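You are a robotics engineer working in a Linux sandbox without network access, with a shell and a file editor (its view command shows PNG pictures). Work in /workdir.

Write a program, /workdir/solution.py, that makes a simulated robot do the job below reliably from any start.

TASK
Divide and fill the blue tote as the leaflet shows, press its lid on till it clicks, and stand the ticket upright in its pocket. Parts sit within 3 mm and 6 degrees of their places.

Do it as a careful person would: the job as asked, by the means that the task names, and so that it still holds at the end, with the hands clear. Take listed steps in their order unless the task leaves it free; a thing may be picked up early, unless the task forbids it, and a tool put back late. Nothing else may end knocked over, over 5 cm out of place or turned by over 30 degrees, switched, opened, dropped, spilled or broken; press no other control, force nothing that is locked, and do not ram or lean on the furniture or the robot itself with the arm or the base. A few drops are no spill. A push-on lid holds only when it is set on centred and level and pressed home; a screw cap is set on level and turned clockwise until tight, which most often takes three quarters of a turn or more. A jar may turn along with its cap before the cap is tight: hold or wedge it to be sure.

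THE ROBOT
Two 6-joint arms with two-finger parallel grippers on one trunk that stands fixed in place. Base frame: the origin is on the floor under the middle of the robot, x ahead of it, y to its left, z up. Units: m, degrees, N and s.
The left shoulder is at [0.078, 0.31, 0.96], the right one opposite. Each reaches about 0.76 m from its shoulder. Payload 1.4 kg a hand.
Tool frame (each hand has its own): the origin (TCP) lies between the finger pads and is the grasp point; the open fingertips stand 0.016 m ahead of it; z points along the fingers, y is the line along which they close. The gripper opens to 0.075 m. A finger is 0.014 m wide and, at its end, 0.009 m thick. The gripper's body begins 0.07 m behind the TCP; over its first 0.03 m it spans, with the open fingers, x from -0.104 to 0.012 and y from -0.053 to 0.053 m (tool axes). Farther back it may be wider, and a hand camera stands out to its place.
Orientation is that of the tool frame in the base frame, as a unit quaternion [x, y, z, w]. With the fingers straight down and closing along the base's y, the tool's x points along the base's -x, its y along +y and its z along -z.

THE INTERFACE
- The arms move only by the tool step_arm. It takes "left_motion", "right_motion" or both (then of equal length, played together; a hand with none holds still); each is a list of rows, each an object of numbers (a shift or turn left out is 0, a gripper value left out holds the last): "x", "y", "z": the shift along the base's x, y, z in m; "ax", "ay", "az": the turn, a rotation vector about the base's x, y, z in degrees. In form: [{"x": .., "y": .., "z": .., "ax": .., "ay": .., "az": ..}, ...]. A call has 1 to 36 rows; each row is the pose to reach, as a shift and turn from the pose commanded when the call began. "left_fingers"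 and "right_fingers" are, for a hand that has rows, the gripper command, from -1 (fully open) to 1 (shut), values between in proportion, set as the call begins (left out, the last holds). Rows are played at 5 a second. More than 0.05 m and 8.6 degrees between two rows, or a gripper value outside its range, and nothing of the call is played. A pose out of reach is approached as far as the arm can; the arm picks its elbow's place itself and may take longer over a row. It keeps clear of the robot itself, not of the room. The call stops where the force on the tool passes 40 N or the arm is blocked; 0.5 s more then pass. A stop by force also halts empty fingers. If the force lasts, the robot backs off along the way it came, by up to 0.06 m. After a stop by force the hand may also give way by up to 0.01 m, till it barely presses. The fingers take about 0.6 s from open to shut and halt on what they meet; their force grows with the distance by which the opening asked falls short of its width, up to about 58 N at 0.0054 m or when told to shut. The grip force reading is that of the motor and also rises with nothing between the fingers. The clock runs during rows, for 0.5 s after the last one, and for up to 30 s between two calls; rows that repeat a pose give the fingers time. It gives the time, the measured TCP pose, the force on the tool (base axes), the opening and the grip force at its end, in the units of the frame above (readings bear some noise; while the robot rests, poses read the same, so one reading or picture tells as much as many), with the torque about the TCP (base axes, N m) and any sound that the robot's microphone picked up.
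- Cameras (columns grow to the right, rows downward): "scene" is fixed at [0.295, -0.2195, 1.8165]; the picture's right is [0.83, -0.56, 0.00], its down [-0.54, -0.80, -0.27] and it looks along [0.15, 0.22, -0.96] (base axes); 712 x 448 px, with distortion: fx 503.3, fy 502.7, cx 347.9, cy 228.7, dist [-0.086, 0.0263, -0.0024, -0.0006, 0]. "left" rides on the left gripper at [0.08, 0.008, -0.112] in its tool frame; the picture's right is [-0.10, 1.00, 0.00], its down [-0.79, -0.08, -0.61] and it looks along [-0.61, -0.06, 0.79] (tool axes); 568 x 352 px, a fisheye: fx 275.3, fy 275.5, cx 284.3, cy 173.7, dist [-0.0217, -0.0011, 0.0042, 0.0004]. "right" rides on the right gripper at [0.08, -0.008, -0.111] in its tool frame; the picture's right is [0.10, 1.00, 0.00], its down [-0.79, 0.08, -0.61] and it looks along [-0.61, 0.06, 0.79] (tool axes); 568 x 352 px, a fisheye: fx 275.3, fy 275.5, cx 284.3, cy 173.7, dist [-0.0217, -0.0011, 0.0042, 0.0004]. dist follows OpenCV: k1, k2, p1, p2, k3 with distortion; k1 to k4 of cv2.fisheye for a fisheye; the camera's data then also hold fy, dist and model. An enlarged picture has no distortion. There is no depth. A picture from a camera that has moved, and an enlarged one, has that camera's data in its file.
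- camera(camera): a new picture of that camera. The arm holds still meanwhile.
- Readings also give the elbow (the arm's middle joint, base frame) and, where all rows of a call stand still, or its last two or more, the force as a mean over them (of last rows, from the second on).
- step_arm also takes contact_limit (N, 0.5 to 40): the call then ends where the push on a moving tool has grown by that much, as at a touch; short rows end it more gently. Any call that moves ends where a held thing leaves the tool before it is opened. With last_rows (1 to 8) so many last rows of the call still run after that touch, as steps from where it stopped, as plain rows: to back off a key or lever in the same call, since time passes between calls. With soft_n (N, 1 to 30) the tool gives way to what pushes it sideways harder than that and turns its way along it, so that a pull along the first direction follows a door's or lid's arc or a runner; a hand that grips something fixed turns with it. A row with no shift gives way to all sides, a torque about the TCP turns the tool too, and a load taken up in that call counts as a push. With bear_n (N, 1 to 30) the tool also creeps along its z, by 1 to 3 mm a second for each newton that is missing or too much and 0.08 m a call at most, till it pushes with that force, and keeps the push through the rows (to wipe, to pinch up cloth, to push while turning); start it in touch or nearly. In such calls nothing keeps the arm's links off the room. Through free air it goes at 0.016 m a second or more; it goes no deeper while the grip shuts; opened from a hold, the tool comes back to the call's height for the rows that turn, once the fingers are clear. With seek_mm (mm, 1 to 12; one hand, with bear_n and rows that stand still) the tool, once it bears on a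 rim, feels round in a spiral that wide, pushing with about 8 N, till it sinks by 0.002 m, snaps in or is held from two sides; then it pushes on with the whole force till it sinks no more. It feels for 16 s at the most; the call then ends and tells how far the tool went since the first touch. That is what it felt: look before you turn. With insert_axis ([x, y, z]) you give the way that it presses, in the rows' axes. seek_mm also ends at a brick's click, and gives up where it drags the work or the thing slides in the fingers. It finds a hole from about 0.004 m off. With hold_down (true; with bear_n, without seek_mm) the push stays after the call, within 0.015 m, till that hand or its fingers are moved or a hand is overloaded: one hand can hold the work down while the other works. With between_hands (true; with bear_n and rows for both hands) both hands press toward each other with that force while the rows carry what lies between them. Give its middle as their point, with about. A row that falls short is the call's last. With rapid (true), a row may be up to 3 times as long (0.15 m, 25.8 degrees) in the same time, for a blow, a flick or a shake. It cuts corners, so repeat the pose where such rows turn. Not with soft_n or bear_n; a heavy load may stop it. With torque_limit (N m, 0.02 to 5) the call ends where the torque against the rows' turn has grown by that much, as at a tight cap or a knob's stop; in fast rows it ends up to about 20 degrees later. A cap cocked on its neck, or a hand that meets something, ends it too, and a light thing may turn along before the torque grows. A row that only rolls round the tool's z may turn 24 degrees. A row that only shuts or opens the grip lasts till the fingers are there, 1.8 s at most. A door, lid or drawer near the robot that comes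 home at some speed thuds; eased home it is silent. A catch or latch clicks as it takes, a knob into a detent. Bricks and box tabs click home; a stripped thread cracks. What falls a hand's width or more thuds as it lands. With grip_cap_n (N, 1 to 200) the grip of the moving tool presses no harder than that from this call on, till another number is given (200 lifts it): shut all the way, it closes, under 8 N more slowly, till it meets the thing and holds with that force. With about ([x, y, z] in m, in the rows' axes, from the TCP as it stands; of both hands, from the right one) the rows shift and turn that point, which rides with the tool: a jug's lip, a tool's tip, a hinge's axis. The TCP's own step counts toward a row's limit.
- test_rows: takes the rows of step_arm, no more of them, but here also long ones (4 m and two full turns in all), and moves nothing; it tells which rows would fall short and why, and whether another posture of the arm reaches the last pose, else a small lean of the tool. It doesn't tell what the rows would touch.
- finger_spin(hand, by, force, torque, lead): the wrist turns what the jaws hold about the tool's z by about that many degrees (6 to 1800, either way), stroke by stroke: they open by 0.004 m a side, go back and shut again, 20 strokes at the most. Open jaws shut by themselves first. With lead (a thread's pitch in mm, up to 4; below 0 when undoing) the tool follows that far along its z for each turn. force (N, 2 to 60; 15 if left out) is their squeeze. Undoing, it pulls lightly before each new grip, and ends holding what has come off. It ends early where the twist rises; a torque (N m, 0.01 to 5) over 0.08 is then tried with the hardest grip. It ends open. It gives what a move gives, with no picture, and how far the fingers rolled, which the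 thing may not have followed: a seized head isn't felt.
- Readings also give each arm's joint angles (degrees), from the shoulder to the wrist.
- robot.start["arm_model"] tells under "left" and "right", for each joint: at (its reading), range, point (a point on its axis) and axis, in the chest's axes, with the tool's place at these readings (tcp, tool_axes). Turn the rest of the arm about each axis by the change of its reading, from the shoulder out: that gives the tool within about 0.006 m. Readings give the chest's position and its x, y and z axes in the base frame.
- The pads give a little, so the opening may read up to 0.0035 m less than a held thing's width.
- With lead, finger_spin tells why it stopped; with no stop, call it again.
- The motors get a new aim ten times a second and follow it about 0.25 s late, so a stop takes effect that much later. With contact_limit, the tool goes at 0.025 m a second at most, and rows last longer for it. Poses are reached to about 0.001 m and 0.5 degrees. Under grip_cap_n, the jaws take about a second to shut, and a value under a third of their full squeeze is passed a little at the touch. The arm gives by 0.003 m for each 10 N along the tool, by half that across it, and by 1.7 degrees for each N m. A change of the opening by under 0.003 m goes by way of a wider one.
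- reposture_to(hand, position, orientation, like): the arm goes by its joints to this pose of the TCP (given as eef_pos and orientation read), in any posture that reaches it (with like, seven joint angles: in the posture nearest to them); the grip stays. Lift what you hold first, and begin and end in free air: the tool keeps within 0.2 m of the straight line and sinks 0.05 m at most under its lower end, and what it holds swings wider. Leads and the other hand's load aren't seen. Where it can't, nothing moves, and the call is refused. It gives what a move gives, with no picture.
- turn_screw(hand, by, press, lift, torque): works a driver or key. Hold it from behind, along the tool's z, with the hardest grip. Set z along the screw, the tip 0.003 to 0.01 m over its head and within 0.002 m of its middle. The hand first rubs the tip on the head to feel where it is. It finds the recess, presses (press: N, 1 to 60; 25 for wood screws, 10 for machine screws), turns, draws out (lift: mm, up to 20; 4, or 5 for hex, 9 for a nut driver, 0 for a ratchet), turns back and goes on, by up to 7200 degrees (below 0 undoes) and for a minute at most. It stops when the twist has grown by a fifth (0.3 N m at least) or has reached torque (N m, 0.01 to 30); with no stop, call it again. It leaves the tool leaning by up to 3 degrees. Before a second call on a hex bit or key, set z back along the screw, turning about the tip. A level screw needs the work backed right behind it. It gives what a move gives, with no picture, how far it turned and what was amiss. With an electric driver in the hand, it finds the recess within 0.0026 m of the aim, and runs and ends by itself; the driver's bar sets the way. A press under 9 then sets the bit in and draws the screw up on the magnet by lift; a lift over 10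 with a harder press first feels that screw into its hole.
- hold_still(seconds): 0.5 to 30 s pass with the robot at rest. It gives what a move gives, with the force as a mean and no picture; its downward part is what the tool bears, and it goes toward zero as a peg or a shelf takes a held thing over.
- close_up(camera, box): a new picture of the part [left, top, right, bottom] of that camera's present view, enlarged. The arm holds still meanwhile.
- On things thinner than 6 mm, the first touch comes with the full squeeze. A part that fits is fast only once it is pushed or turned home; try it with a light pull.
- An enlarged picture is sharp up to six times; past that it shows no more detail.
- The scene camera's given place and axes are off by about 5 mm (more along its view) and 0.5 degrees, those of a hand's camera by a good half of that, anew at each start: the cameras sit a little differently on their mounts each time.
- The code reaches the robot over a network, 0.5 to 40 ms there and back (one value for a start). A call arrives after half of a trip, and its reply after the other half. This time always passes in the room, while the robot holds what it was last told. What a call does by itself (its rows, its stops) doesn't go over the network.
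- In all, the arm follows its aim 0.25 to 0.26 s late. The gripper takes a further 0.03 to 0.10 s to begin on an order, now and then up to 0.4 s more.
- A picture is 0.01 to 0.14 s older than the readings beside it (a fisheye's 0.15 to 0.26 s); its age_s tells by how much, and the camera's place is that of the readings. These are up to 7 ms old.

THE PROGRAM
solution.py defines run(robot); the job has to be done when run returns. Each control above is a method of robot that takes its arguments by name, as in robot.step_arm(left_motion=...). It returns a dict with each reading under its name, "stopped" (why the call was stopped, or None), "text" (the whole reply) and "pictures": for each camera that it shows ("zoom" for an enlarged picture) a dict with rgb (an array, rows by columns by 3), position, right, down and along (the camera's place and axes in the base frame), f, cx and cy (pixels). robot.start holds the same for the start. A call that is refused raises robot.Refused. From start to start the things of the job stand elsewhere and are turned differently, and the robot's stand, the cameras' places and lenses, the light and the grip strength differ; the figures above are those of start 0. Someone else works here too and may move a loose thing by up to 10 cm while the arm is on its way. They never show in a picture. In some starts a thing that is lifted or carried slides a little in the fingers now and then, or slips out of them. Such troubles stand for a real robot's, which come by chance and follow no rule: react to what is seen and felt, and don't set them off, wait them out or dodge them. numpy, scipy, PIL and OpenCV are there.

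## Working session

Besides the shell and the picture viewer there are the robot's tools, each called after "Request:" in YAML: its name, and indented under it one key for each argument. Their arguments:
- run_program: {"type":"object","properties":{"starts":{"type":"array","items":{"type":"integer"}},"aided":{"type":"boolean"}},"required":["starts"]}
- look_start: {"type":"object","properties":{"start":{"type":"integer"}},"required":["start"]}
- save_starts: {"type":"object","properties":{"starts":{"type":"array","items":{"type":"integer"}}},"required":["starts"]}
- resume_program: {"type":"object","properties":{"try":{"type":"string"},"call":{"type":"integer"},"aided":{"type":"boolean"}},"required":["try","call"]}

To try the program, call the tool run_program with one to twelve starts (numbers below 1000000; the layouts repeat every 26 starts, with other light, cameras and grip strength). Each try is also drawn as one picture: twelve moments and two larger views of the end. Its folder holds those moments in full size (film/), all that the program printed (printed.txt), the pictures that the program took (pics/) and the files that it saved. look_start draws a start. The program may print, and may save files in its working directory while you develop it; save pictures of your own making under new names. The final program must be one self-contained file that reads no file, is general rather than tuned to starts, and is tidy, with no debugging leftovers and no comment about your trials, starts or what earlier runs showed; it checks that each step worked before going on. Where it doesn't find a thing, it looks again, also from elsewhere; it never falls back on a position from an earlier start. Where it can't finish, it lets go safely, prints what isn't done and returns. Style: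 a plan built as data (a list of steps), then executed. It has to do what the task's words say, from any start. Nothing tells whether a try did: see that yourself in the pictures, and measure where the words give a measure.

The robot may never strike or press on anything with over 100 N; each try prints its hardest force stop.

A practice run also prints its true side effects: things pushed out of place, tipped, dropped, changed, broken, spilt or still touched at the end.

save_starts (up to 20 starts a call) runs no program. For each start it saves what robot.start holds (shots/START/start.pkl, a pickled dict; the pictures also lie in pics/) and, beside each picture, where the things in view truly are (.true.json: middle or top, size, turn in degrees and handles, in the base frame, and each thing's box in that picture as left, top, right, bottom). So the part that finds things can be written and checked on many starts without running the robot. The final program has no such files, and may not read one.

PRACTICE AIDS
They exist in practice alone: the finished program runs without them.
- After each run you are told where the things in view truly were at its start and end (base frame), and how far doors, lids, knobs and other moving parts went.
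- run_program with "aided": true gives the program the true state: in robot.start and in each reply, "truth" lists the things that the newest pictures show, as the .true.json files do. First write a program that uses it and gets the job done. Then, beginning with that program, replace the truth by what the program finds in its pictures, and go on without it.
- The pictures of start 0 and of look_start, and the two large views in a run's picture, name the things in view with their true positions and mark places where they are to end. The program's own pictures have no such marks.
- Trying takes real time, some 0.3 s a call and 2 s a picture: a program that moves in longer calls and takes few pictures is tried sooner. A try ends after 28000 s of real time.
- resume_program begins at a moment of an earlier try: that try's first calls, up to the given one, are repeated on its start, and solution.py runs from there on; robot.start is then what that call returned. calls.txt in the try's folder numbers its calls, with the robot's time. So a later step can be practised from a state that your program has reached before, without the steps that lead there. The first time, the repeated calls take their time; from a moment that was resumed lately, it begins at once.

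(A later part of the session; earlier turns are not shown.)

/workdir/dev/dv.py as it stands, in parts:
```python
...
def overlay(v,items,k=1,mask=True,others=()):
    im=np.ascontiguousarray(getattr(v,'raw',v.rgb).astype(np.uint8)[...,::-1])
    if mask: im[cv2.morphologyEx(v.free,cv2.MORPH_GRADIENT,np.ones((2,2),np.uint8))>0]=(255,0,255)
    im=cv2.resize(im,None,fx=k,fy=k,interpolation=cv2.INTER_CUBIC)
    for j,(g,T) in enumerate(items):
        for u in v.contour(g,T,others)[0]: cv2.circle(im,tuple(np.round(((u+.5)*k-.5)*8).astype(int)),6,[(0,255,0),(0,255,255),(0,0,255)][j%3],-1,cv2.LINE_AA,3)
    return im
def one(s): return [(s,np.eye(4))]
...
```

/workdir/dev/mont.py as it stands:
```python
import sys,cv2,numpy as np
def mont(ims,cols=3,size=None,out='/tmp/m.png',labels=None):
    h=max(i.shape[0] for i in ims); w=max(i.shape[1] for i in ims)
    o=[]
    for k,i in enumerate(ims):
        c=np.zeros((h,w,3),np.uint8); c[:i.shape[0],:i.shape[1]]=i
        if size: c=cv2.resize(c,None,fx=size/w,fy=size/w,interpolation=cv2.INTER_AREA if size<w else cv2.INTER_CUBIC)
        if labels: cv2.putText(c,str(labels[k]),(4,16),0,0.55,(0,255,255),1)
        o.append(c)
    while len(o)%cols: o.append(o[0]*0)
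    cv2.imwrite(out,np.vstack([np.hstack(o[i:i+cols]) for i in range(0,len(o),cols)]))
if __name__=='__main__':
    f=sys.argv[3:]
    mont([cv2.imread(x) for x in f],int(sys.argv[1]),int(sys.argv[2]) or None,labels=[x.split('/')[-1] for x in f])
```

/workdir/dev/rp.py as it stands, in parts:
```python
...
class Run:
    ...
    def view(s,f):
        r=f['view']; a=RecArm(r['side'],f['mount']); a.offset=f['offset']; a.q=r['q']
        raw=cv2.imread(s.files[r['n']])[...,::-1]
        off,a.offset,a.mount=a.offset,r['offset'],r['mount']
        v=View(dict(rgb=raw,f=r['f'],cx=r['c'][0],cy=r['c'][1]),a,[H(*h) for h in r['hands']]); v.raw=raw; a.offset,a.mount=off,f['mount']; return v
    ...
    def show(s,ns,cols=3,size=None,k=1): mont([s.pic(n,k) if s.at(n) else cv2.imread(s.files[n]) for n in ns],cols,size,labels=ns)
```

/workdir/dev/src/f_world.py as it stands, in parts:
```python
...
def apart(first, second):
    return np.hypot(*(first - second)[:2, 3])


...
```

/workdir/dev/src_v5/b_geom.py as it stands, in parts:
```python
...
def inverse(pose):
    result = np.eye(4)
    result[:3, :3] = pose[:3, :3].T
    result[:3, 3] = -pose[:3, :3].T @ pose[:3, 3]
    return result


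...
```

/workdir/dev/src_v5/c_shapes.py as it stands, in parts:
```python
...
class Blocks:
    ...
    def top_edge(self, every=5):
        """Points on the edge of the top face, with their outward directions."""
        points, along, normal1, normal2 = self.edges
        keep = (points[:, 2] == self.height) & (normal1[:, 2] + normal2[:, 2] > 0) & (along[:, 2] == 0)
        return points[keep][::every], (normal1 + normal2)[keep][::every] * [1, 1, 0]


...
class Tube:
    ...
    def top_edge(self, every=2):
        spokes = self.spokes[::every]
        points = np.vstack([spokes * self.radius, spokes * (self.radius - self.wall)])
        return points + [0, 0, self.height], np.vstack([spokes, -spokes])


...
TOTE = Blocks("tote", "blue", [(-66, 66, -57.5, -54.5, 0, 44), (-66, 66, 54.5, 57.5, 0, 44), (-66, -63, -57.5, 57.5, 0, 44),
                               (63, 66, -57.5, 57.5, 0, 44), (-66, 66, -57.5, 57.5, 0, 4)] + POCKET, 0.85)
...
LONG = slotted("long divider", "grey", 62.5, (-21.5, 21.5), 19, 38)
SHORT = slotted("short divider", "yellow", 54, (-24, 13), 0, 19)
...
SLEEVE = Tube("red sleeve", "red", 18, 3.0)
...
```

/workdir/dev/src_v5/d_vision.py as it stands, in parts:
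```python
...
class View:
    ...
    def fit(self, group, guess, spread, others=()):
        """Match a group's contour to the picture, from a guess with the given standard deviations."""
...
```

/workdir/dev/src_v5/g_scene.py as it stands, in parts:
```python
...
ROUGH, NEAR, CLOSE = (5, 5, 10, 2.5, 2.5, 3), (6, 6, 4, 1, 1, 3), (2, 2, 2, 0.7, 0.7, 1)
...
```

View /tmp/m.png

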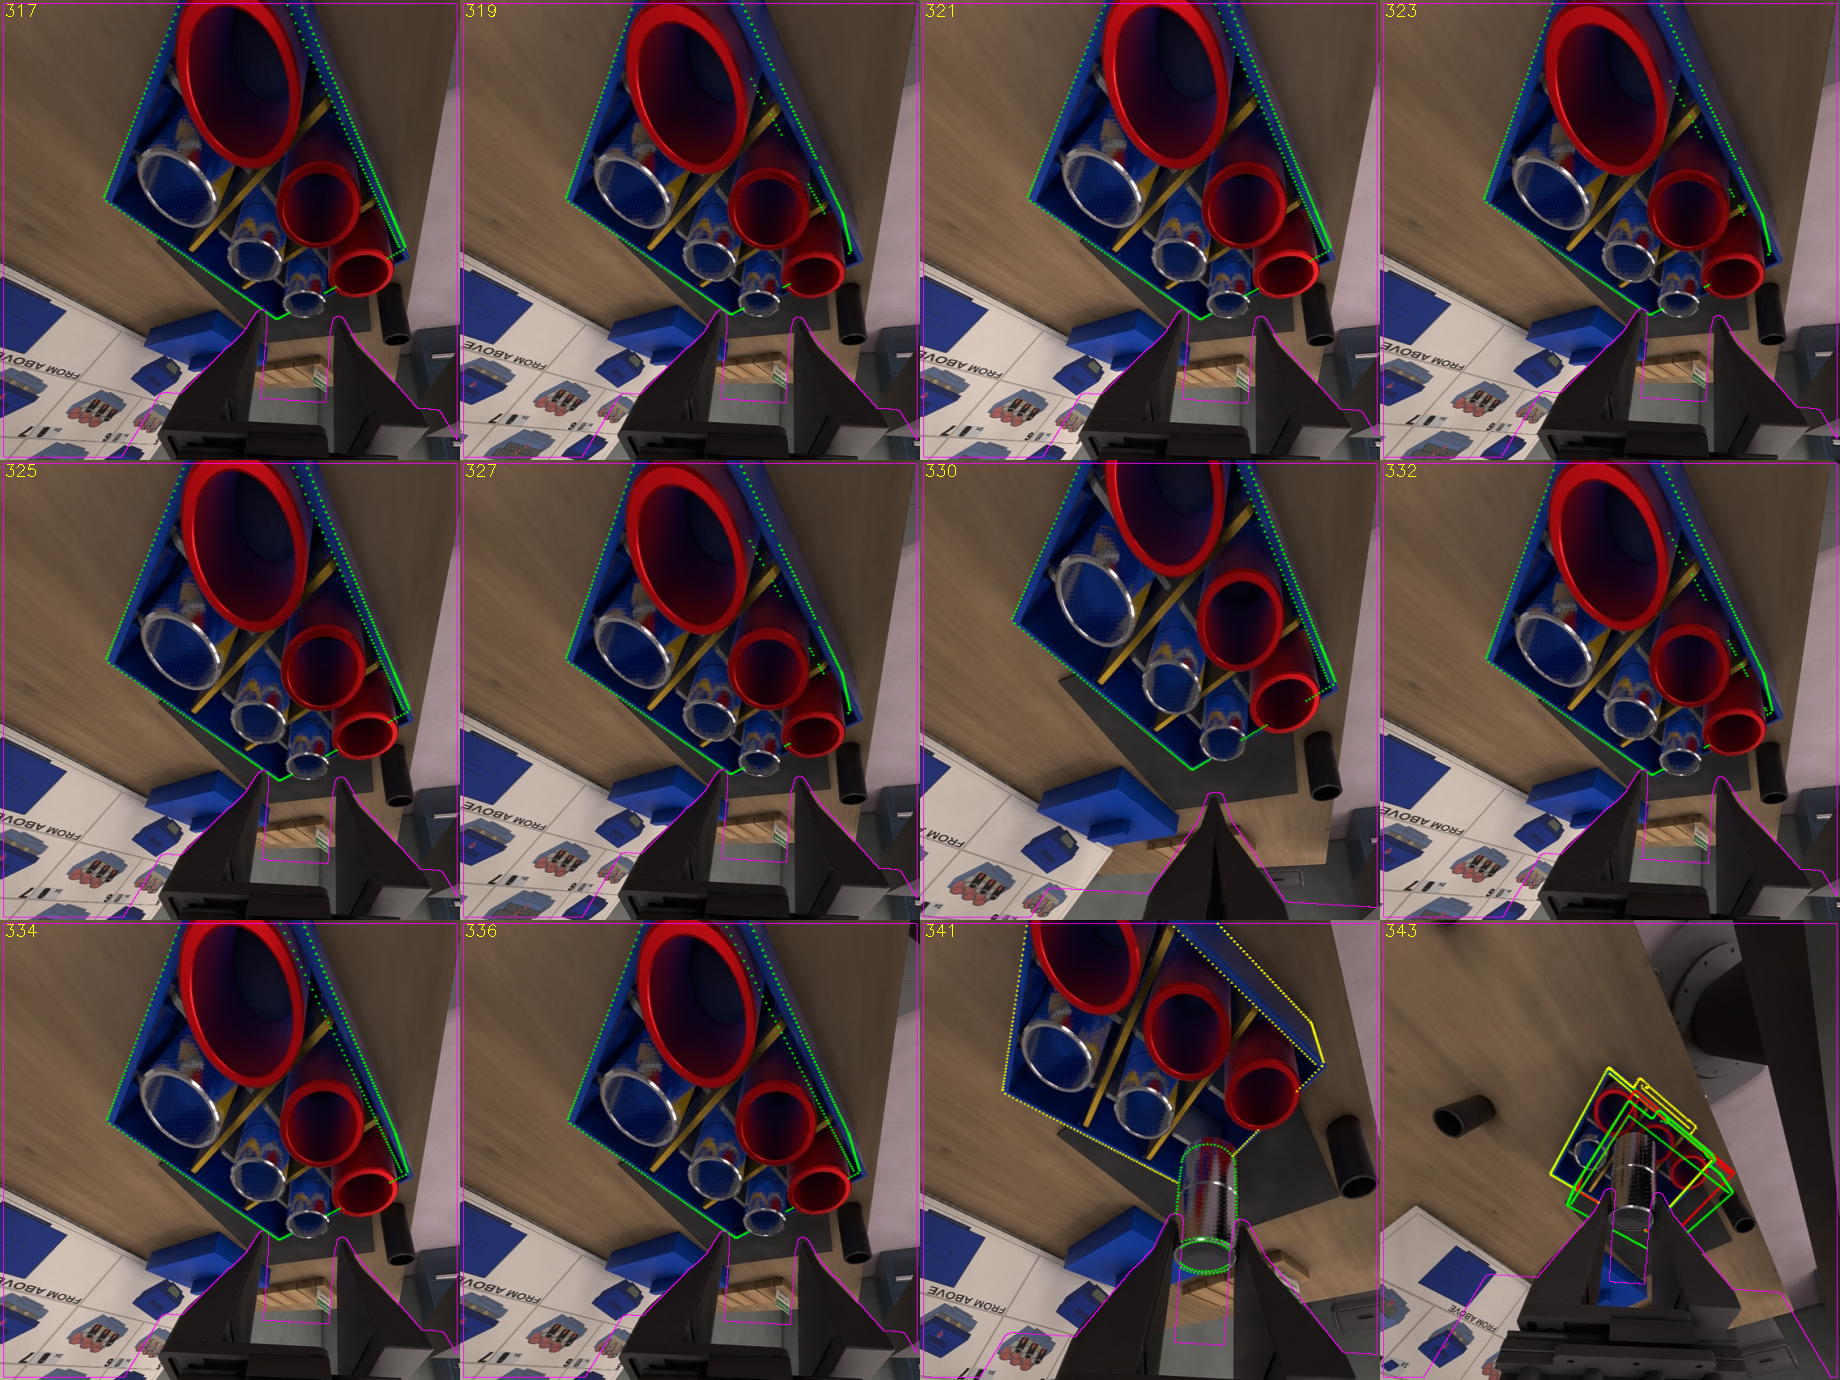

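```bash
cd /workdir/dev; cat > t20.py <<'E'
from rp import *
import sys
R=Run(sys.argv[1]); a,b=int(sys.argv[2]),int(sys.argv[3])
for f in R.fits:
    if a<=f['n']<=b and f['name']=='tote' and f['last'] and tuple(f['spread'])==NEAR:
        v=R.view(f); g=f['guess']; T=inverse(g)
        near=[(s,p) for s,p in f['O'] if s in (LONG,SHORT) and apart(p,g)<40]; rest=[(s,p) for s,p in f['O'] if not any(p is q for _,q in near)]
        G=one(TOTE)+[(s,T@p) for s,p in near]
        m=v.fit(G,g,NEAR,rest); 
        sd=lambda I: np.sqrt(np.diag(np.linalg.inv(I)))
        print(f['n'],f['view']['side'][0],'%.2f %d'%(f['score'],f['points']),show(f['pose']).round(1),sd(f['info'])[:3].round(2),'| %.2f %d'%(m.score,m.points),show(m.pose).round(1),sd(m.information)[:3].round(2))
E
python3 t20.py 032_start117 230 345; python3 mont.py 2 712 ../runs/032_start117/pics/000_scene.png ../runs/032_start109/pics/000_scene.png
```

```text
234 r 0.68 454 [289.6 -22.  743.7  -1.1  -2.7 109.9] [0.06 0.2  0.2 ] | 0.53 822 [289.6 -22.1 743.7  -1.1  -2.7 109.9] [0.05 0.17 0.16]
236 r 0.65 499 [288.2 -24.  743.6  -0.6  -2.2 109.9] [0.05 0.18 0.18] | 0.56 817 [288.3 -23.9 743.5  -0.7  -2.2 109.9] [0.05 0.16 0.14]
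250 r 0.65 473 [289.7 -22.3 745.7  -0.7  -2.1 109.8] [0.13 0.17 0.21] | 0.49 885 [289.9 -22.1 745.4  -0.8  -2.2 109.8] [0.12 0.15 0.16]
259 r 0.69 427 [286.6 -21.8 744.1  -0.2  -2.  109.8] [0.15 0.11 0.21] | 0.56 736 [286.6 -21.6 743.8  -0.2  -2.4 109.9] [0.14 0.09 0.17]
261 r 0.74 426 [286.6 -21.7 744.5  -0.2  -2.  109.7] [0.14 0.1  0.2 ] | 0.59 707 [286.7 -21.6 744.3  -0.3  -2.3 109.8] [0.13 0.09 0.15]
263 r 0.75 425 [286.  -22.1 744.1  -0.2  -1.9 109.8] [0.14 0.1  0.2 ] | 0.60 689 [286.  -21.9 743.9  -0.2  -2.3 109.9] [0.13 0.09 0.16]
274 r 0.69 448 [286.9 -21.9 744.4  -0.2  -2.  109.7] [0.11 0.1  0.16] | 0.56 787 [286.9 -21.8 744.2  -0.3  -2.3 109.8] [0.11 0.09 0.13]
283 r 0.85 136 [296.6 -20.4 738.3  -0.   -2.2 109.9] [0.16 0.3  0.43] | 0.46 635 [291.4 -21.7 744.8  -0.9  -2.6 110. ] [0.13 0.17 0.19]
285 r 0.74 308 [292.4 -21.7 742.7  -1.5  -2.4 110. ] [0.14 0.07 0.17] | 0.46 649 [292.3 -21.7 743.   -1.2  -2.1 109.8] [0.14 0.06 0.15]
287 r 0.75 294 [296.  -20.7 738.9  -1.2  -2.4 110. ] [0.15 0.12 0.26] | 0.44 593 [295.2 -17.9 738.6  -2.5  -2.5 110. ] [0.14 0.09 0.18]
289 r 0.72 310 [294.1 -21.3 740.8  -1.4  -2.4 110. ] [0.15 0.08 0.19] | 0.42 640 [293.7 -20.5 740.9  -1.4  -2.3 109.9] [0.17 0.08 0.17]
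291 r 0.72 311 [295.9 -20.4 739.4  -2.2  -2.6 110.1] [0.14 0.09 0.21] | 0.42 640 [295.4 -19.  739.4  -2.5  -2.4 110. ] [0.18 0.08 0.18]
293 r 0.70 318 [295.3 -18.1 739.4  -2.8  -2.5 109.9] [0.16 0.08 0.19] | 0.41 638 [295.8 -19.5 739.3  -2.8  -2.4 109.9] [0.17 0.08 0.17]
295 r 0.70 305 [296.9 -21.  738.4  -2.8  -2.6 110.1] [0.14 0.1  0.21] | 0.42 615 [296.1 -18.2 738.3  -3.8  -2.6 110.1] [0.14 0.08 0.17]
297 r 0.72 315 [295.7 -20.7 738.8  -3.   -2.6 110.2] [0.14 0.08 0.19] | 0.41 634 [295.1 -19.4 738.9  -2.8  -2.3 110. ] [0.18 0.08 0.17]
311 r 0.71 326 [295.5 -21.1 740.5  -3.   -2.4 109.9] [0.13 0.07 0.18] | 0.42 666 [295.  -19.5 740.6  -4.1  -2.6 109.9] [0.16 0.07 0.17]
313 r 0.87 305 [293.6 -20.9 741.   -4.6  -2.6 109.8] [0.14 0.07 0.17] | 0.50 659 [293.3 -20.4 741.1  -4.6  -2.4 109.7] [0.15 0.06 0.17]
315 r 0.74 310 [296.5 -21.2 738.   -3.2  -2.7 110. ] [0.14 0.1  0.22] | 0.47 588 [295.8 -18.7 737.6  -4.6  -2.5 109.8] [0.16 0.07 0.17]
317 r 0.83 335 [294.6 -21.3 740.2  -5.5  -2.6 109.8] [0.15 0.06 0.17] | 0.46 618 [294.  -19.8 740.8  -3.6  -2.6 109.8] [0.16 0.06 0.16]
319 r 0.72 298 [298.8 -20.3 737.6  -3.8  -2.8 110.1] [0.14 0.13 0.29] | 0.52 573 [297.8 -17.6 737.7  -3.8  -2.5 109.8] [0.14 0.09 0.18]
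321 r 0.84 338 [294.1 -21.6 740.2  -5.3  -2.5 109.9] [0.15 0.06 0.16] | 0.52 630 [293.6 -20.3 740.2  -5.4  -2.3 109.8] [0.15 0.05 0.15]
323 r 0.74 289 [298.4 -21.  737.   -3.5  -2.7 110.1] [0.15 0.13 0.3 ] | 0.52 565 [297.4 -18.4 737.1  -3.6  -2.4 109.8] [0.14 0.09 0.18]
325 r 0.84 336 [294.4 -21.3 740.3  -5.5  -2.5 109.8] [0.15 0.06 0.16] | 0.52 619 [293.9 -19.9 740.3  -5.4  -2.5 109.8] [0.15 0.06 0.15]
327 r 0.73 291 [299.  -20.9 736.7  -3.6  -2.8 110.1] [0.14 0.14 0.29] | 0.50 569 [298.1 -18.2 736.7  -4.   -2.5 109.7] [0.15 0.09 0.19]
330 r 0.87 316 [293.5 -21.4 741.6  -4.3  -2.5 109.8] [0.14 0.06 0.16] | 0.49 663 [293.3 -20.9 741.6  -4.3  -2.3 109.6] [0.14 0.06 0.16]
332 r 0.76 307 [297.2 -21.  738.2  -2.7  -2.7 109.9] [0.14 0.1  0.24] | 0.50 575 [296.4 -18.5 737.8  -3.7  -2.5 109.7] [0.15 0.08 0.19]
334 r 0.71 340 [293.8 -21.2 741.8  -2.3  -2.6 109.9] [0.12 0.07 0.18] | 0.48 622 [293.4 -19.9 741.7  -3.4  -2.6 109.8] [0.15 0.06 0.15]
336 r 0.73 342 [294.6 -20.6 741.   -2.2  -2.7 109.9] [0.13 0.07 0.19] | 0.47 609 [294.1 -19.2 741.1  -2.3  -2.4 109.8] [0.16 0.07 0.17]
341 r 0.52 276 [291.9 -21.9 742.9  -1.9  -2.4 109.8] [0.15 0.31 0.37] | 0.53 662 [290.  -22.2 745.   -0.7  -2.3 109.7] [0.11 0.14 0.14]
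```

View /tmp/m.png

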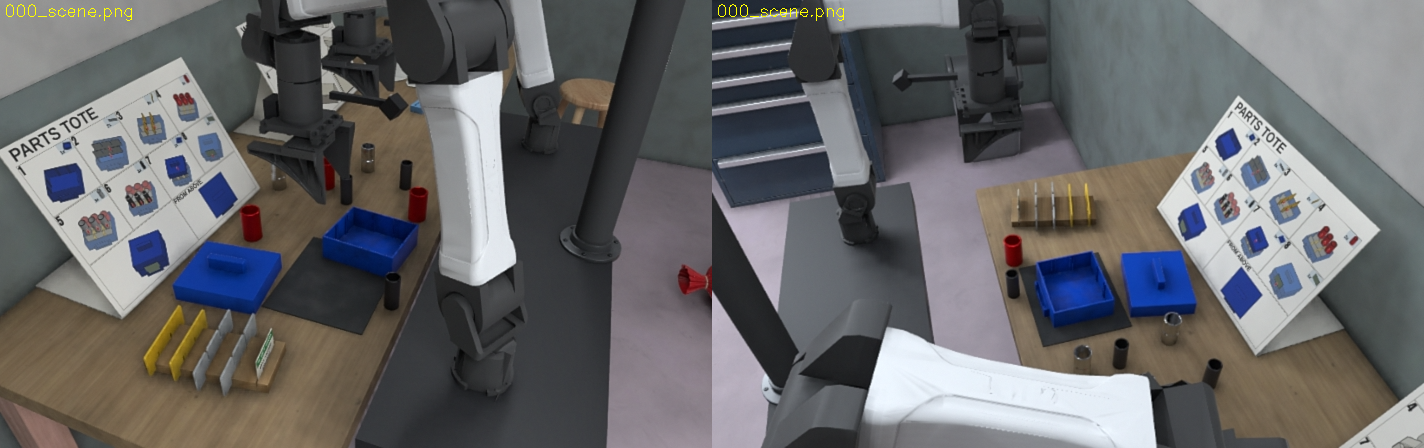

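```bash
cd /workdir/dev; cat > t21.py <<'E'
from rp import *
import sys
R=Run(sys.argv[1]); a,b=int(sys.argv[2]),int(sys.argv[3]); g0=None; ims=[]
for f in R.fits:
    if a<=f['n']<=b and f['name']=='tote' and f['last'] and tuple(f['spread'])==NEAR:
        if g0 is None: g0=f['pose']
        v=R.view(f); g=f['guess']; T=inverse(g)
        inside=[(s,g0@T@p) for s,p in f['O'] if apart(p,g)<62 and (T@p)[2,3]<8]; rest=[(s,p) for s,p in f['O'] if not(apart(p,g)<62 and (T@p)[2,3]<8)]
        out=[]
        for kinds in ((),(SHORT,),(SHORT,SLEEVE)):
            G=one(TOTE)+[(s,inverse(g0)@p) for s,p in inside if s in kinds]; O=rest+[(s,p) for s,p in inside if s not in kinds]
            m=v.fit(G,g0,NEAR,O); out.append('%.2f %d %s'%(m.score,m.points,show(m.pose)[:5].round(1)))
            if f['n'] in (285,297,325) and len(kinds)!=1: ims.append(overlay(v,[(G,m.pose)],1,others=O))
        print(f['n'],*out,sep=' | ')
mont(ims,3,640)
E
python3 t21.py 032_start117 274 341; cp /tmp/m.png /tmp/m2.png; ls ../shots | head -30; ls ../shots/1 ../shots/1/pics
```

```text
274 | 0.69 448 [286.9 -21.8 744.3  -0.2  -2. ] | 0.63 659 [286.9 -21.8 744.2  -0.2  -2.3] | 0.45 1057 [286.9 -21.6 744.1  -0.3  -2.5]
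283 | 0.85 136 [296.6 -20.4 738.3  -0.   -2.2] | 0.54 475 [291.4 -21.7 744.8  -0.9  -2.5] | 0.40 863 [291.4 -21.2 744.5  -1.3  -3.2]
285 | 0.93 259 [292.5 -21.6 742.5  -3.3  -2.4] | 0.62 463 [292.4 -21.5 742.7  -2.7  -2.4] | 0.48 919 [292.2 -21.5 742.8  -3.1  -2.3]
287 | 0.74 198 [295.9 -20.8 739.2  -0.5  -2.3] | 0.54 472 [290.7 -22.2 744.7  -1.   -2.4] | 0.40 877 [290.8 -22.  744.5  -1.3  -2.7]
289 | 0.75 215 [292.9 -18.7 741.3  -0.2  -2.4] | 0.56 402 [293.6 -20.6 741.2  -0.2  -2.4] | 0.38 882 [292.3 -21.7 742.6  -2.9  -2.2]
291 | 0.74 200 [295.6 -20.5 739.9  -0.5  -2.4] | 0.53 475 [290.7 -21.8 745.1  -1.   -2.5] | 0.40 880 [290.8 -21.6 744.8  -1.3  -2.9]
293 | 0.88 147 [296.  -21.1 740.1  -0.3  -2.3] | 0.53 452 [291.2 -22.3 744.9  -1.1  -2.5] | 0.39 863 [291.2 -22.1 744.8  -1.2  -2.8]
295 | 0.85 148 [296.5 -21.3 739.4   0.   -2.2] | 0.54 457 [291.1 -22.5 744.8  -1.   -2.5] | 0.39 853 [291.2 -22.3 744.6  -1.2  -2.8]
297 | 0.73 201 [295.3 -20.9 739.6  -0.5  -2.3] | 0.54 461 [290.5 -22.2 744.6  -1.   -2.4] | 0.38 863 [290.8 -22.  744.2  -1.4  -2.6]
311 | 0.72 207 [295.3 -21.3 741.1  -1.   -2.3] | 0.57 483 [291.  -22.5 745.8  -1.   -2.2] | 0.40 889 [291.2 -22.4 745.6  -1.2  -2.1]
313 | 0.75 219 [293.4 -21.3 741.4  -0.5  -2.4] | 0.55 503 [290.4 -22.  744.9  -0.9  -2.4] | 0.40 884 [290.6 -21.9 744.7  -1.1  -2.4]
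315 | 0.74 205 [295.9 -21.5 739.4  -0.2  -2.3] | 0.60 481 [289.7 -22.8 744.7  -0.8  -2.3] | 0.42 876 [289.9 -22.8 744.4  -1.1  -2.3]
317 | 0.77 222 [294.2 -21.4 741.7  -0.8  -2.5] | 0.58 398 [293.7 -20.1 741.8  -0.4  -2.5] | 0.40 888 [290.6 -22.2 744.7  -1.4  -2.3]
319 | 0.88 150 [297.9 -20.6 739.5  -0.1  -2.3] | 0.58 476 [290.4 -22.3 745.6  -0.9  -2.4] | 0.42 886 [290.7 -22.2 745.2  -1.3  -2.3]
321 | 0.78 239 [293.6 -21.7 741.7  -0.8  -2.3] | 0.60 409 [293.2 -20.5 741.8  -0.6  -2.4] | 0.42 881 [290.2 -22.6 744.6  -1.3  -2.2]
323 | 0.88 150 [297.6 -21.3 738.8  -0.   -2.2] | 0.59 464 [290.  -23.  744.8  -0.8  -2.3] | 0.42 873 [290.4 -22.9 744.4  -1.2  -2.2]
325 | 0.77 222 [294.  -21.4 741.8  -0.8  -2.4] | 0.55 410 [293.5 -21.1 745.2  -0.7  -2.4] | 0.42 877 [290.5 -22.2 744.8  -1.4  -2.3]
327 | 0.87 148 [298.1 -21.2 738.6  -0.   -2.2] | 0.58 464 [290.4 -22.9 744.9  -0.9  -2.3] | 0.40 879 [290.8 -22.8 744.4  -1.3  -2.2]
330 | 0.76 220 [293.3 -21.8 742.1  -0.2  -2.3] | 0.56 487 [290.6 -22.4 745.1  -0.9  -2.3] | 0.40 884 [290.9 -22.3 744.8  -1.3  -2.3]
332 | 0.88 156 [296.6 -21.2 739.5   0.   -2.2] | 0.58 479 [290.1 -22.6 744.9  -0.9  -2.3] | 0.40 887 [290.5 -22.5 744.5  -1.3  -2.2]
334 | 0.78 228 [293.6 -21.3 742.5  -0.8  -2.4] | 0.55 418 [293.3 -21.  745.5  -0.8  -2.4] | 0.40 894 [290.6 -22.  745.1  -1.4  -2.3]
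336 | 0.75 218 [294.4 -20.8 741.5  -0.9  -2.5] | 0.56 415 [293.8 -19.4 741.8  -0.3  -2.5] | 0.39 909 [290.4 -21.7 745.2  -1.4  -2.4]
341 | 0.63 263 [290.  -22.3 745.1  -0.6  -2.2] | 0.67 487 [290.  -22.3 745.1  -0.6  -2.2] | 0.47 874 [290.2 -22.  744.9  -0.9  -2.5]
0
1
10
11
12
13
14
15
16
17
18
19
2
20
21
22
23
24
25
3
4
5
6
7
8
9
../shots/1:
pics
start.pkl

../shots/1/pics:
000_left.json
000_left.png
000_left.true.json
000_right.json
000_right.png
000_right.true.json
000_scene.json
000_scene.png
000_scene.true.json
```

View /tmp/m2.png

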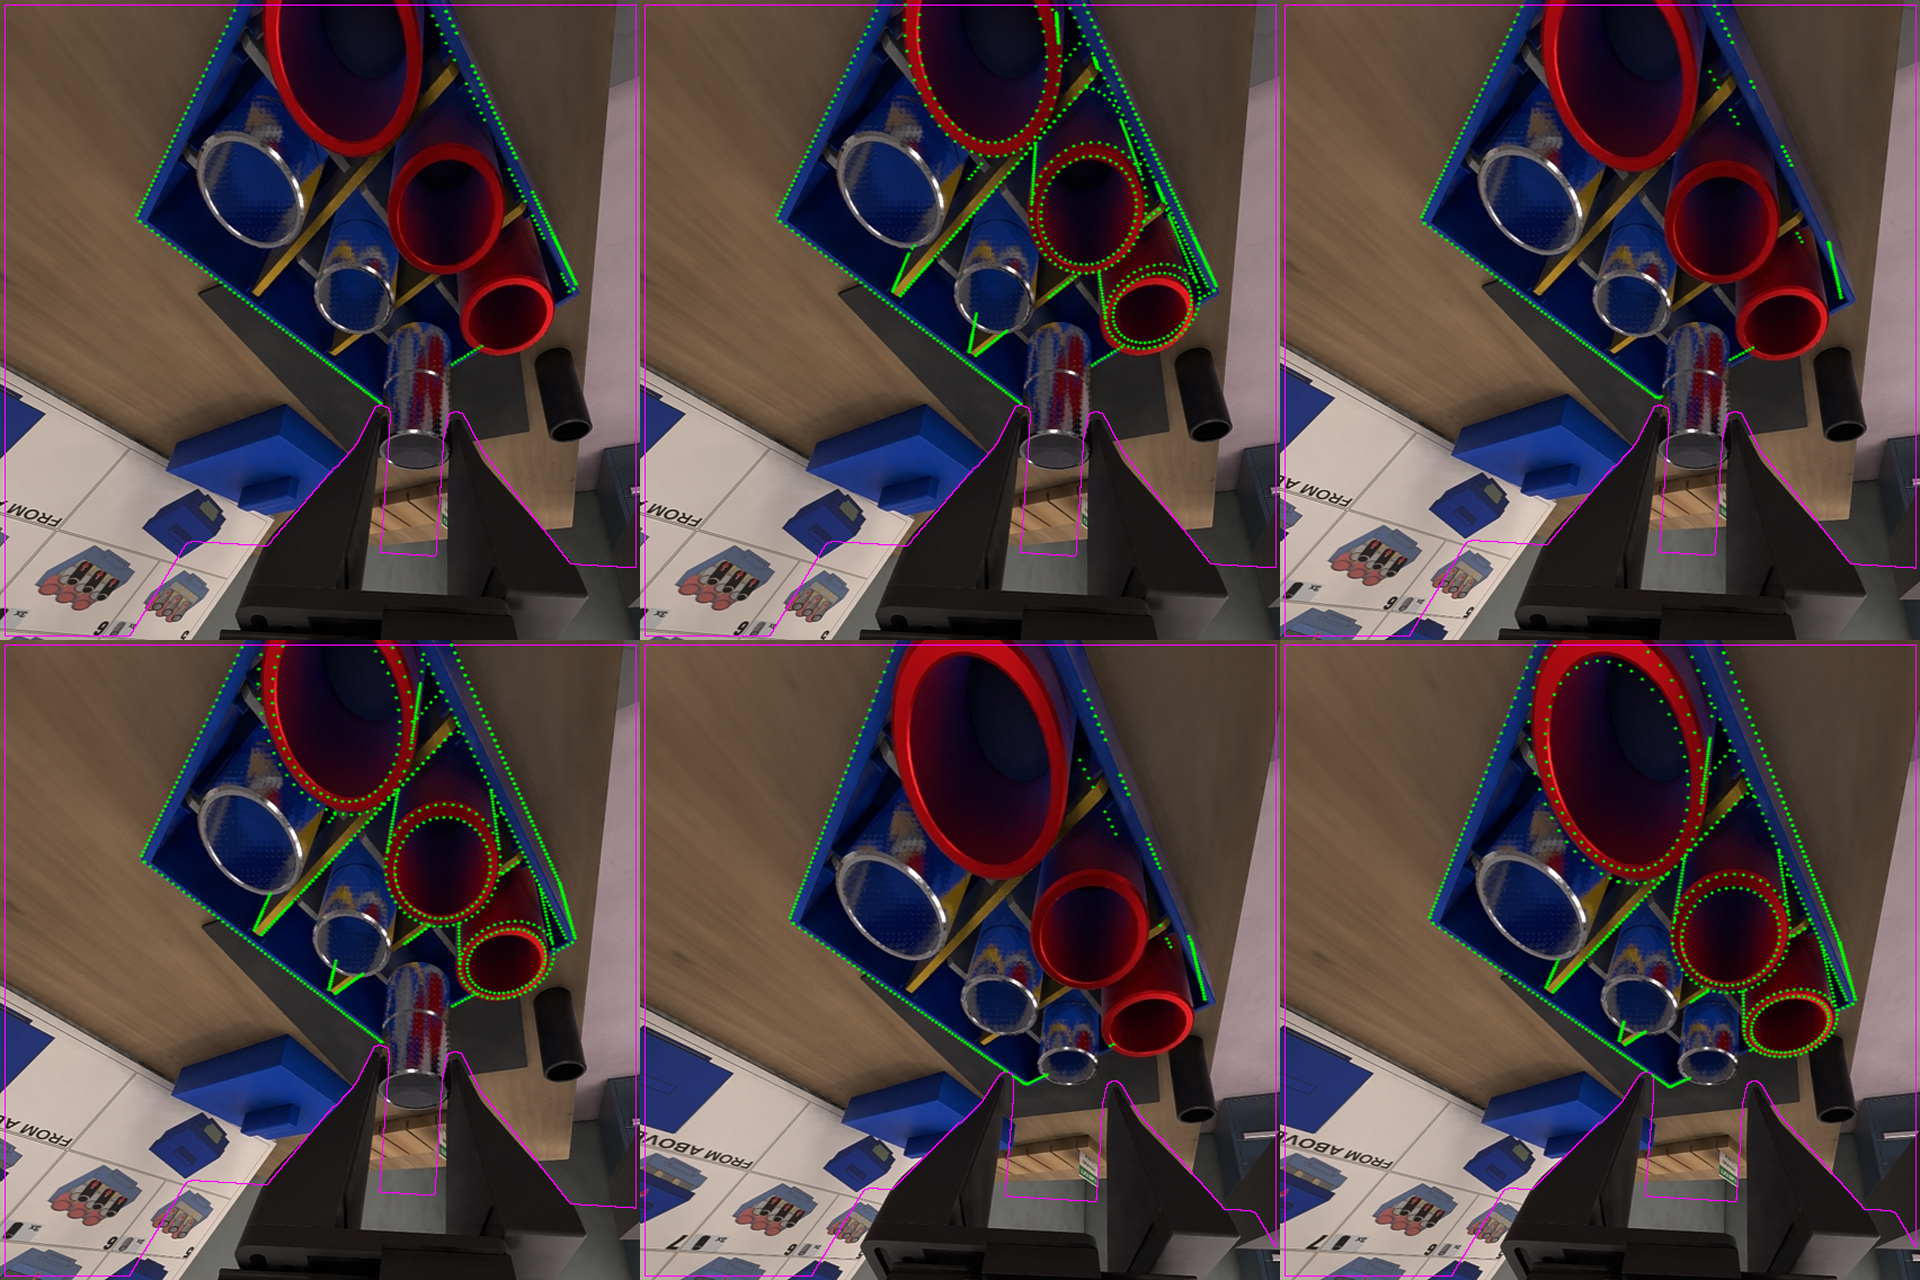

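```bash
cd /workdir/dev; cat > t22.py <<'E'
from rp import *
import sys
class Screen:
    def __init__(s,shape): s.hides,s.colour=shape.hides,shape.colour
    def outline(s,eye): return np.zeros((3,0,3))
def variants(R,f,g):
    v=R.view(f); T=inverse(f['guess'])
    isin=lambda p: apart(p,f['guess'])<62 and (T@p)[2,3]<8
    inside=[(s,T@p) for s,p in f['O'] if isin(p)]; rest=[(s,p) for s,p in f['O'] if not isin(p)]
    return [v.fit(one(TOTE)+[(s if s in kinds else Screen(s),p) for s,p in inside],g,NEAR,rest) for kinds in ((),(SHORT,))],len(inside)
if __name__=='__main__':
  R=Run(sys.argv[1]); a,b=int(sys.argv[2]),int(sys.argv[3]); G=None
  for f in R.fits:
    if a<=f['n']<=b and f['name']=='tote' and f['last'] and tuple(f['spread'])==NEAR:
        G=G or [f['guess']]*2
        M=[variants(R,f,g)[0][k] for k,g in enumerate(G)]; G=[m.pose for m in M]
        print(f['n'],*['%.2f %d %s'%(m.score,m.points,show(m.pose)[:5].round(1)) for m in M],sep=' | ')
E
python3 t22.py 032_start117 274 341
```

```text
274 | 0.69 448 [286.9 -21.9 744.4  -0.2  -2. ] | 0.63 662 [286.9 -21.8 744.2  -0.2  -2.2]
283 | 0.66 295 [296.7 -20.4 738.2  -0.4  -2.4] | 0.55 527 [291.3 -21.8 744.9  -0.9  -2.5]
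285 | 0.93 303 [292.5 -21.6 742.5  -3.3  -2.4] | 0.61 555 [292.4 -21.5 742.6  -3.3  -2.4]
287 | 0.71 318 [296.3 -20.5 738.3  -3.3  -2.6] | 0.46 537 [295.7 -19.2 738.5  -3.1  -2.3]
289 | 0.90 306 [294.3 -21.2 740.2  -5.1  -2.5] | 0.56 548 [294.2 -20.9 740.4  -5.1  -2.4]
291 | 0.88 313 [296.2 -20.2 738.7  -6.8  -2.6] | 0.54 561 [295.8 -19.1 738.8  -6.8  -2.5]
293 | 0.88 310 [296.6 -20.7 738.7  -6.8  -2.5] | 0.55 552 [296.2 -19.7 738.8  -6.8  -2.5]
295 | 0.86 304 [297.3 -20.7 737.7  -7.4  -2.5] | 0.54 555 [296.8 -19.5 737.8  -7.4  -2.4]
297 | 0.88 308 [295.9 -20.6 738.3  -6.8  -2.5] | 0.54 552 [295.5 -19.6 738.4  -6.8  -2.4]
311 | 0.87 324 [295.7 -21.  740.3  -6.   -2.4] | 0.56 572 [295.2 -19.9 740.3  -6.   -2.3]
313 | 0.87 303 [293.6 -20.9 741.   -4.6  -2.6] | 0.51 499 [292.6 -20.9 742.1  -3.7  -2.2]
315 | 0.67 340 [296.6 -21.2 737.9  -3.4  -2.7] | 0.50 549 [295.7 -18.8 738.   -3.3  -2.5]
317 | 0.83 332 [294.6 -21.3 740.2  -5.5  -2.6] | 0.58 556 [294.2 -20.  740.2  -5.6  -2.5]
319 | 0.65 343 [298.8 -20.3 737.6  -3.8  -2.8] | 0.51 553 [297.9 -17.6 737.7  -3.9  -2.5]
321 | 0.85 334 [294.1 -21.6 740.2  -5.3  -2.5] | 0.58 555 [293.6 -20.4 740.2  -5.4  -2.3]
323 | 0.65 339 [298.4 -21.  737.   -3.6  -2.7] | 0.51 549 [297.5 -18.4 737.   -3.9  -2.4]
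325 | 0.85 332 [294.4 -21.3 740.3  -5.5  -2.5] | 0.58 556 [294.  -20.  740.3  -5.5  -2.4]
327 | 0.64 343 [299.  -20.9 736.7  -3.7  -2.8] | 0.49 552 [298.1 -18.1 736.6  -4.4  -2.5]
330 | 0.89 308 [293.5 -21.4 741.6  -4.3  -2.5] | 0.56 533 [290.7 -22.3 745.   -1.1  -2.3]
332 | 0.68 342 [297.2 -21.  738.   -3.2  -2.7] | 0.52 543 [296.1 -18.5 738.5  -1.9  -2.7]
334 | 0.85 333 [294.  -21.2 741.2  -5.   -2.5] | 0.52 542 [293.3 -19.9 742.1  -1.9  -2.6]
336 | 0.83 340 [295.  -20.7 740.   -6.1  -2.6] | 0.50 546 [294.  -19.3 741.4  -1.4  -2.5]
341 | 0.46 277 [296.6 -20.9 737.5  -5.2  -3.2] | 0.64 534 [290.  -22.2 745.   -0.7  -2.3]
```

```bash
cd /workdir/dev; cat > t23.py <<'E'
from t22 import *
import copy
class Tray(Blocks):
    def outline(self, eye):
        points, outward = self.top_edge(1)
        crease = ((eye - points) * outward).sum(1) > 0
        points, outward = points[crease] - 0.3 * (outward[crease] + [0, 0, 1]), outward[crease]
        return [np.vstack(pair) for pair in zip(super().outline(eye), (points, np.cross([0, 0, 1], outward), outward))]
TRAY=copy.copy(TOTE); TRAY.__class__=Tray
def variants(R,f,g,k):
    v=R.view(f); T=inverse(f['guess'])
    isin=lambda p: apart(p,f['guess'])<62 and (T@p)[2,3]<8
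    inside=[(s,T@p) for s,p in f['O'] if isin(p)]; rest=[(s,p) for s,p in f['O'] if not isin(p)]
    G=one(TRAY)+[(s if s in ((),(SHORT,))[k] else Screen(s),p) for s,p in inside]
    return v.fit(G,g,NEAR,rest),v,G,rest
if __name__=='__main__':
  R=Run(sys.argv[1]); a,b=int(sys.argv[2]),int(sys.argv[3]); G=None; ims=[]
  for f in R.fits:
    if a<=f['n']<=b and f['name']=='tote' and f['last'] and tuple(f['spread'])==NEAR:
        G=G or [f['guess']]*2
        M=[variants(R,f,g,k) for k,g in enumerate(G)]; G=[m[0].pose for m in M]
        print(f['n'],*['%.2f %d %s'%(m[0].score,m[0].points,show(m[0].pose)[:5].round(1)) for m in M],sep=' | ')
        if f['n'] in (283,297): m,v,g,o=M[0]; ims.append(overlay(v,[(g,m.pose)],1.5,others=o)[:650,100:900])
  if ims: mont(ims,2)
E
python3 t23.py 032_start117 274 341
```

```text
274 | 0.69 669 [286.8 -21.9 744.4  -0.2  -1.9] | 0.63 882 [286.9 -21.8 744.2  -0.2  -2.2]
283 | 0.64 444 [291.1 -21.9 745.2  -1.   -2.1] | 0.54 684 [291.3 -21.8 744.9  -0.9  -2.4]
285 | 0.70 465 [290.3 -22.3 745.2  -1.   -2.2] | 0.65 718 [292.4 -21.6 742.5  -3.6  -2.2]
287 | 0.62 489 [296.2 -20.7 738.5  -2.2  -2.4] | 0.50 709 [295.8 -19.3 738.3  -3.6  -2.2]
289 | 0.72 473 [294.1 -21.3 740.6  -1.7  -2.3] | 0.48 684 [293.  -21.5 741.7  -4.   -2. ]
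291 | 0.70 481 [296.  -20.3 739.   -3.3  -2.5] | 0.53 685 [291.1 -21.8 744.6  -1.8  -2.3]
293 | 0.71 479 [296.4 -20.8 739.   -3.3  -2.4] | 0.52 674 [291.1 -22.4 745.   -1.2  -2.4]
295 | 0.70 469 [297.1 -20.9 738.1  -3.9  -2.4] | 0.51 675 [291.  -22.5 744.8  -1.2  -2.4]
297 | 0.71 479 [295.7 -20.7 738.7  -3.3  -2.4] | 0.52 673 [290.4 -22.3 744.6  -1.2  -2.4]
311 | 0.69 500 [295.5 -21.2 740.6  -2.5  -2.3] | 0.59 703 [291.  -22.5 745.8  -1.2  -2.1]
313 | 0.81 462 [293.6 -20.9 740.8  -4.8  -2.6] | 0.61 697 [290.3 -22.  744.9  -1.1  -2.3]
315 | 0.66 510 [296.7 -21.2 737.5  -4.4  -2.5] | 0.60 692 [289.5 -22.9 744.7  -0.9  -2.2]
317 | 0.66 502 [294.5 -21.2 740.1  -5.5  -2.7] | 0.53 710 [293.9 -20.1 741.1  -2.1  -2.3]
319 | 0.63 517 [299.2 -20.2 736.8  -5.9  -2.5] | 0.58 685 [290.2 -22.3 745.5  -1.1  -2.3]
321 | 0.73 505 [294.1 -21.6 740.1  -5.8  -2.3] | 0.54 706 [293.3 -20.4 741.2  -1.9  -2.2]
323 | 0.63 513 [298.8 -21.  736.1  -5.8  -2.3] | 0.57 681 [289.9 -23.1 744.8  -1.   -2.2]
325 | 0.72 504 [294.4 -21.2 740.2  -5.9  -2.3] | 0.54 700 [294.2 -21.4 741.2  -2.1  -2.3]
327 | 0.63 518 [299.4 -20.8 735.8  -6.1  -2.4] | 0.58 686 [290.2 -23.  744.8  -1.1  -2.2]
330 | 0.84 337 [293.4 -21.4 741.6  -4.3  -2.4] | 0.60 698 [290.6 -22.4 745.1  -1.1  -2.2]
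332 | 0.65 517 [297.4 -20.9 737.3  -4.8  -2.4] | 0.59 699 [290.  -22.7 744.9  -1.   -2.2]
334 | 0.75 504 [294.  -21.1 741.1  -5.4  -2.3] | 0.54 712 [293.3 -20.1 742.1  -1.6  -2.3]
336 | 0.71 509 [294.9 -20.5 739.9  -6.2  -2.6] | 0.51 731 [294.2 -19.3 740.9  -2.6  -2.3]
341 | 0.50 432 [298.  -20.6 736.   -6.   -3.3] | 0.65 683 [290.  -22.3 745.   -0.7  -2.2]
```

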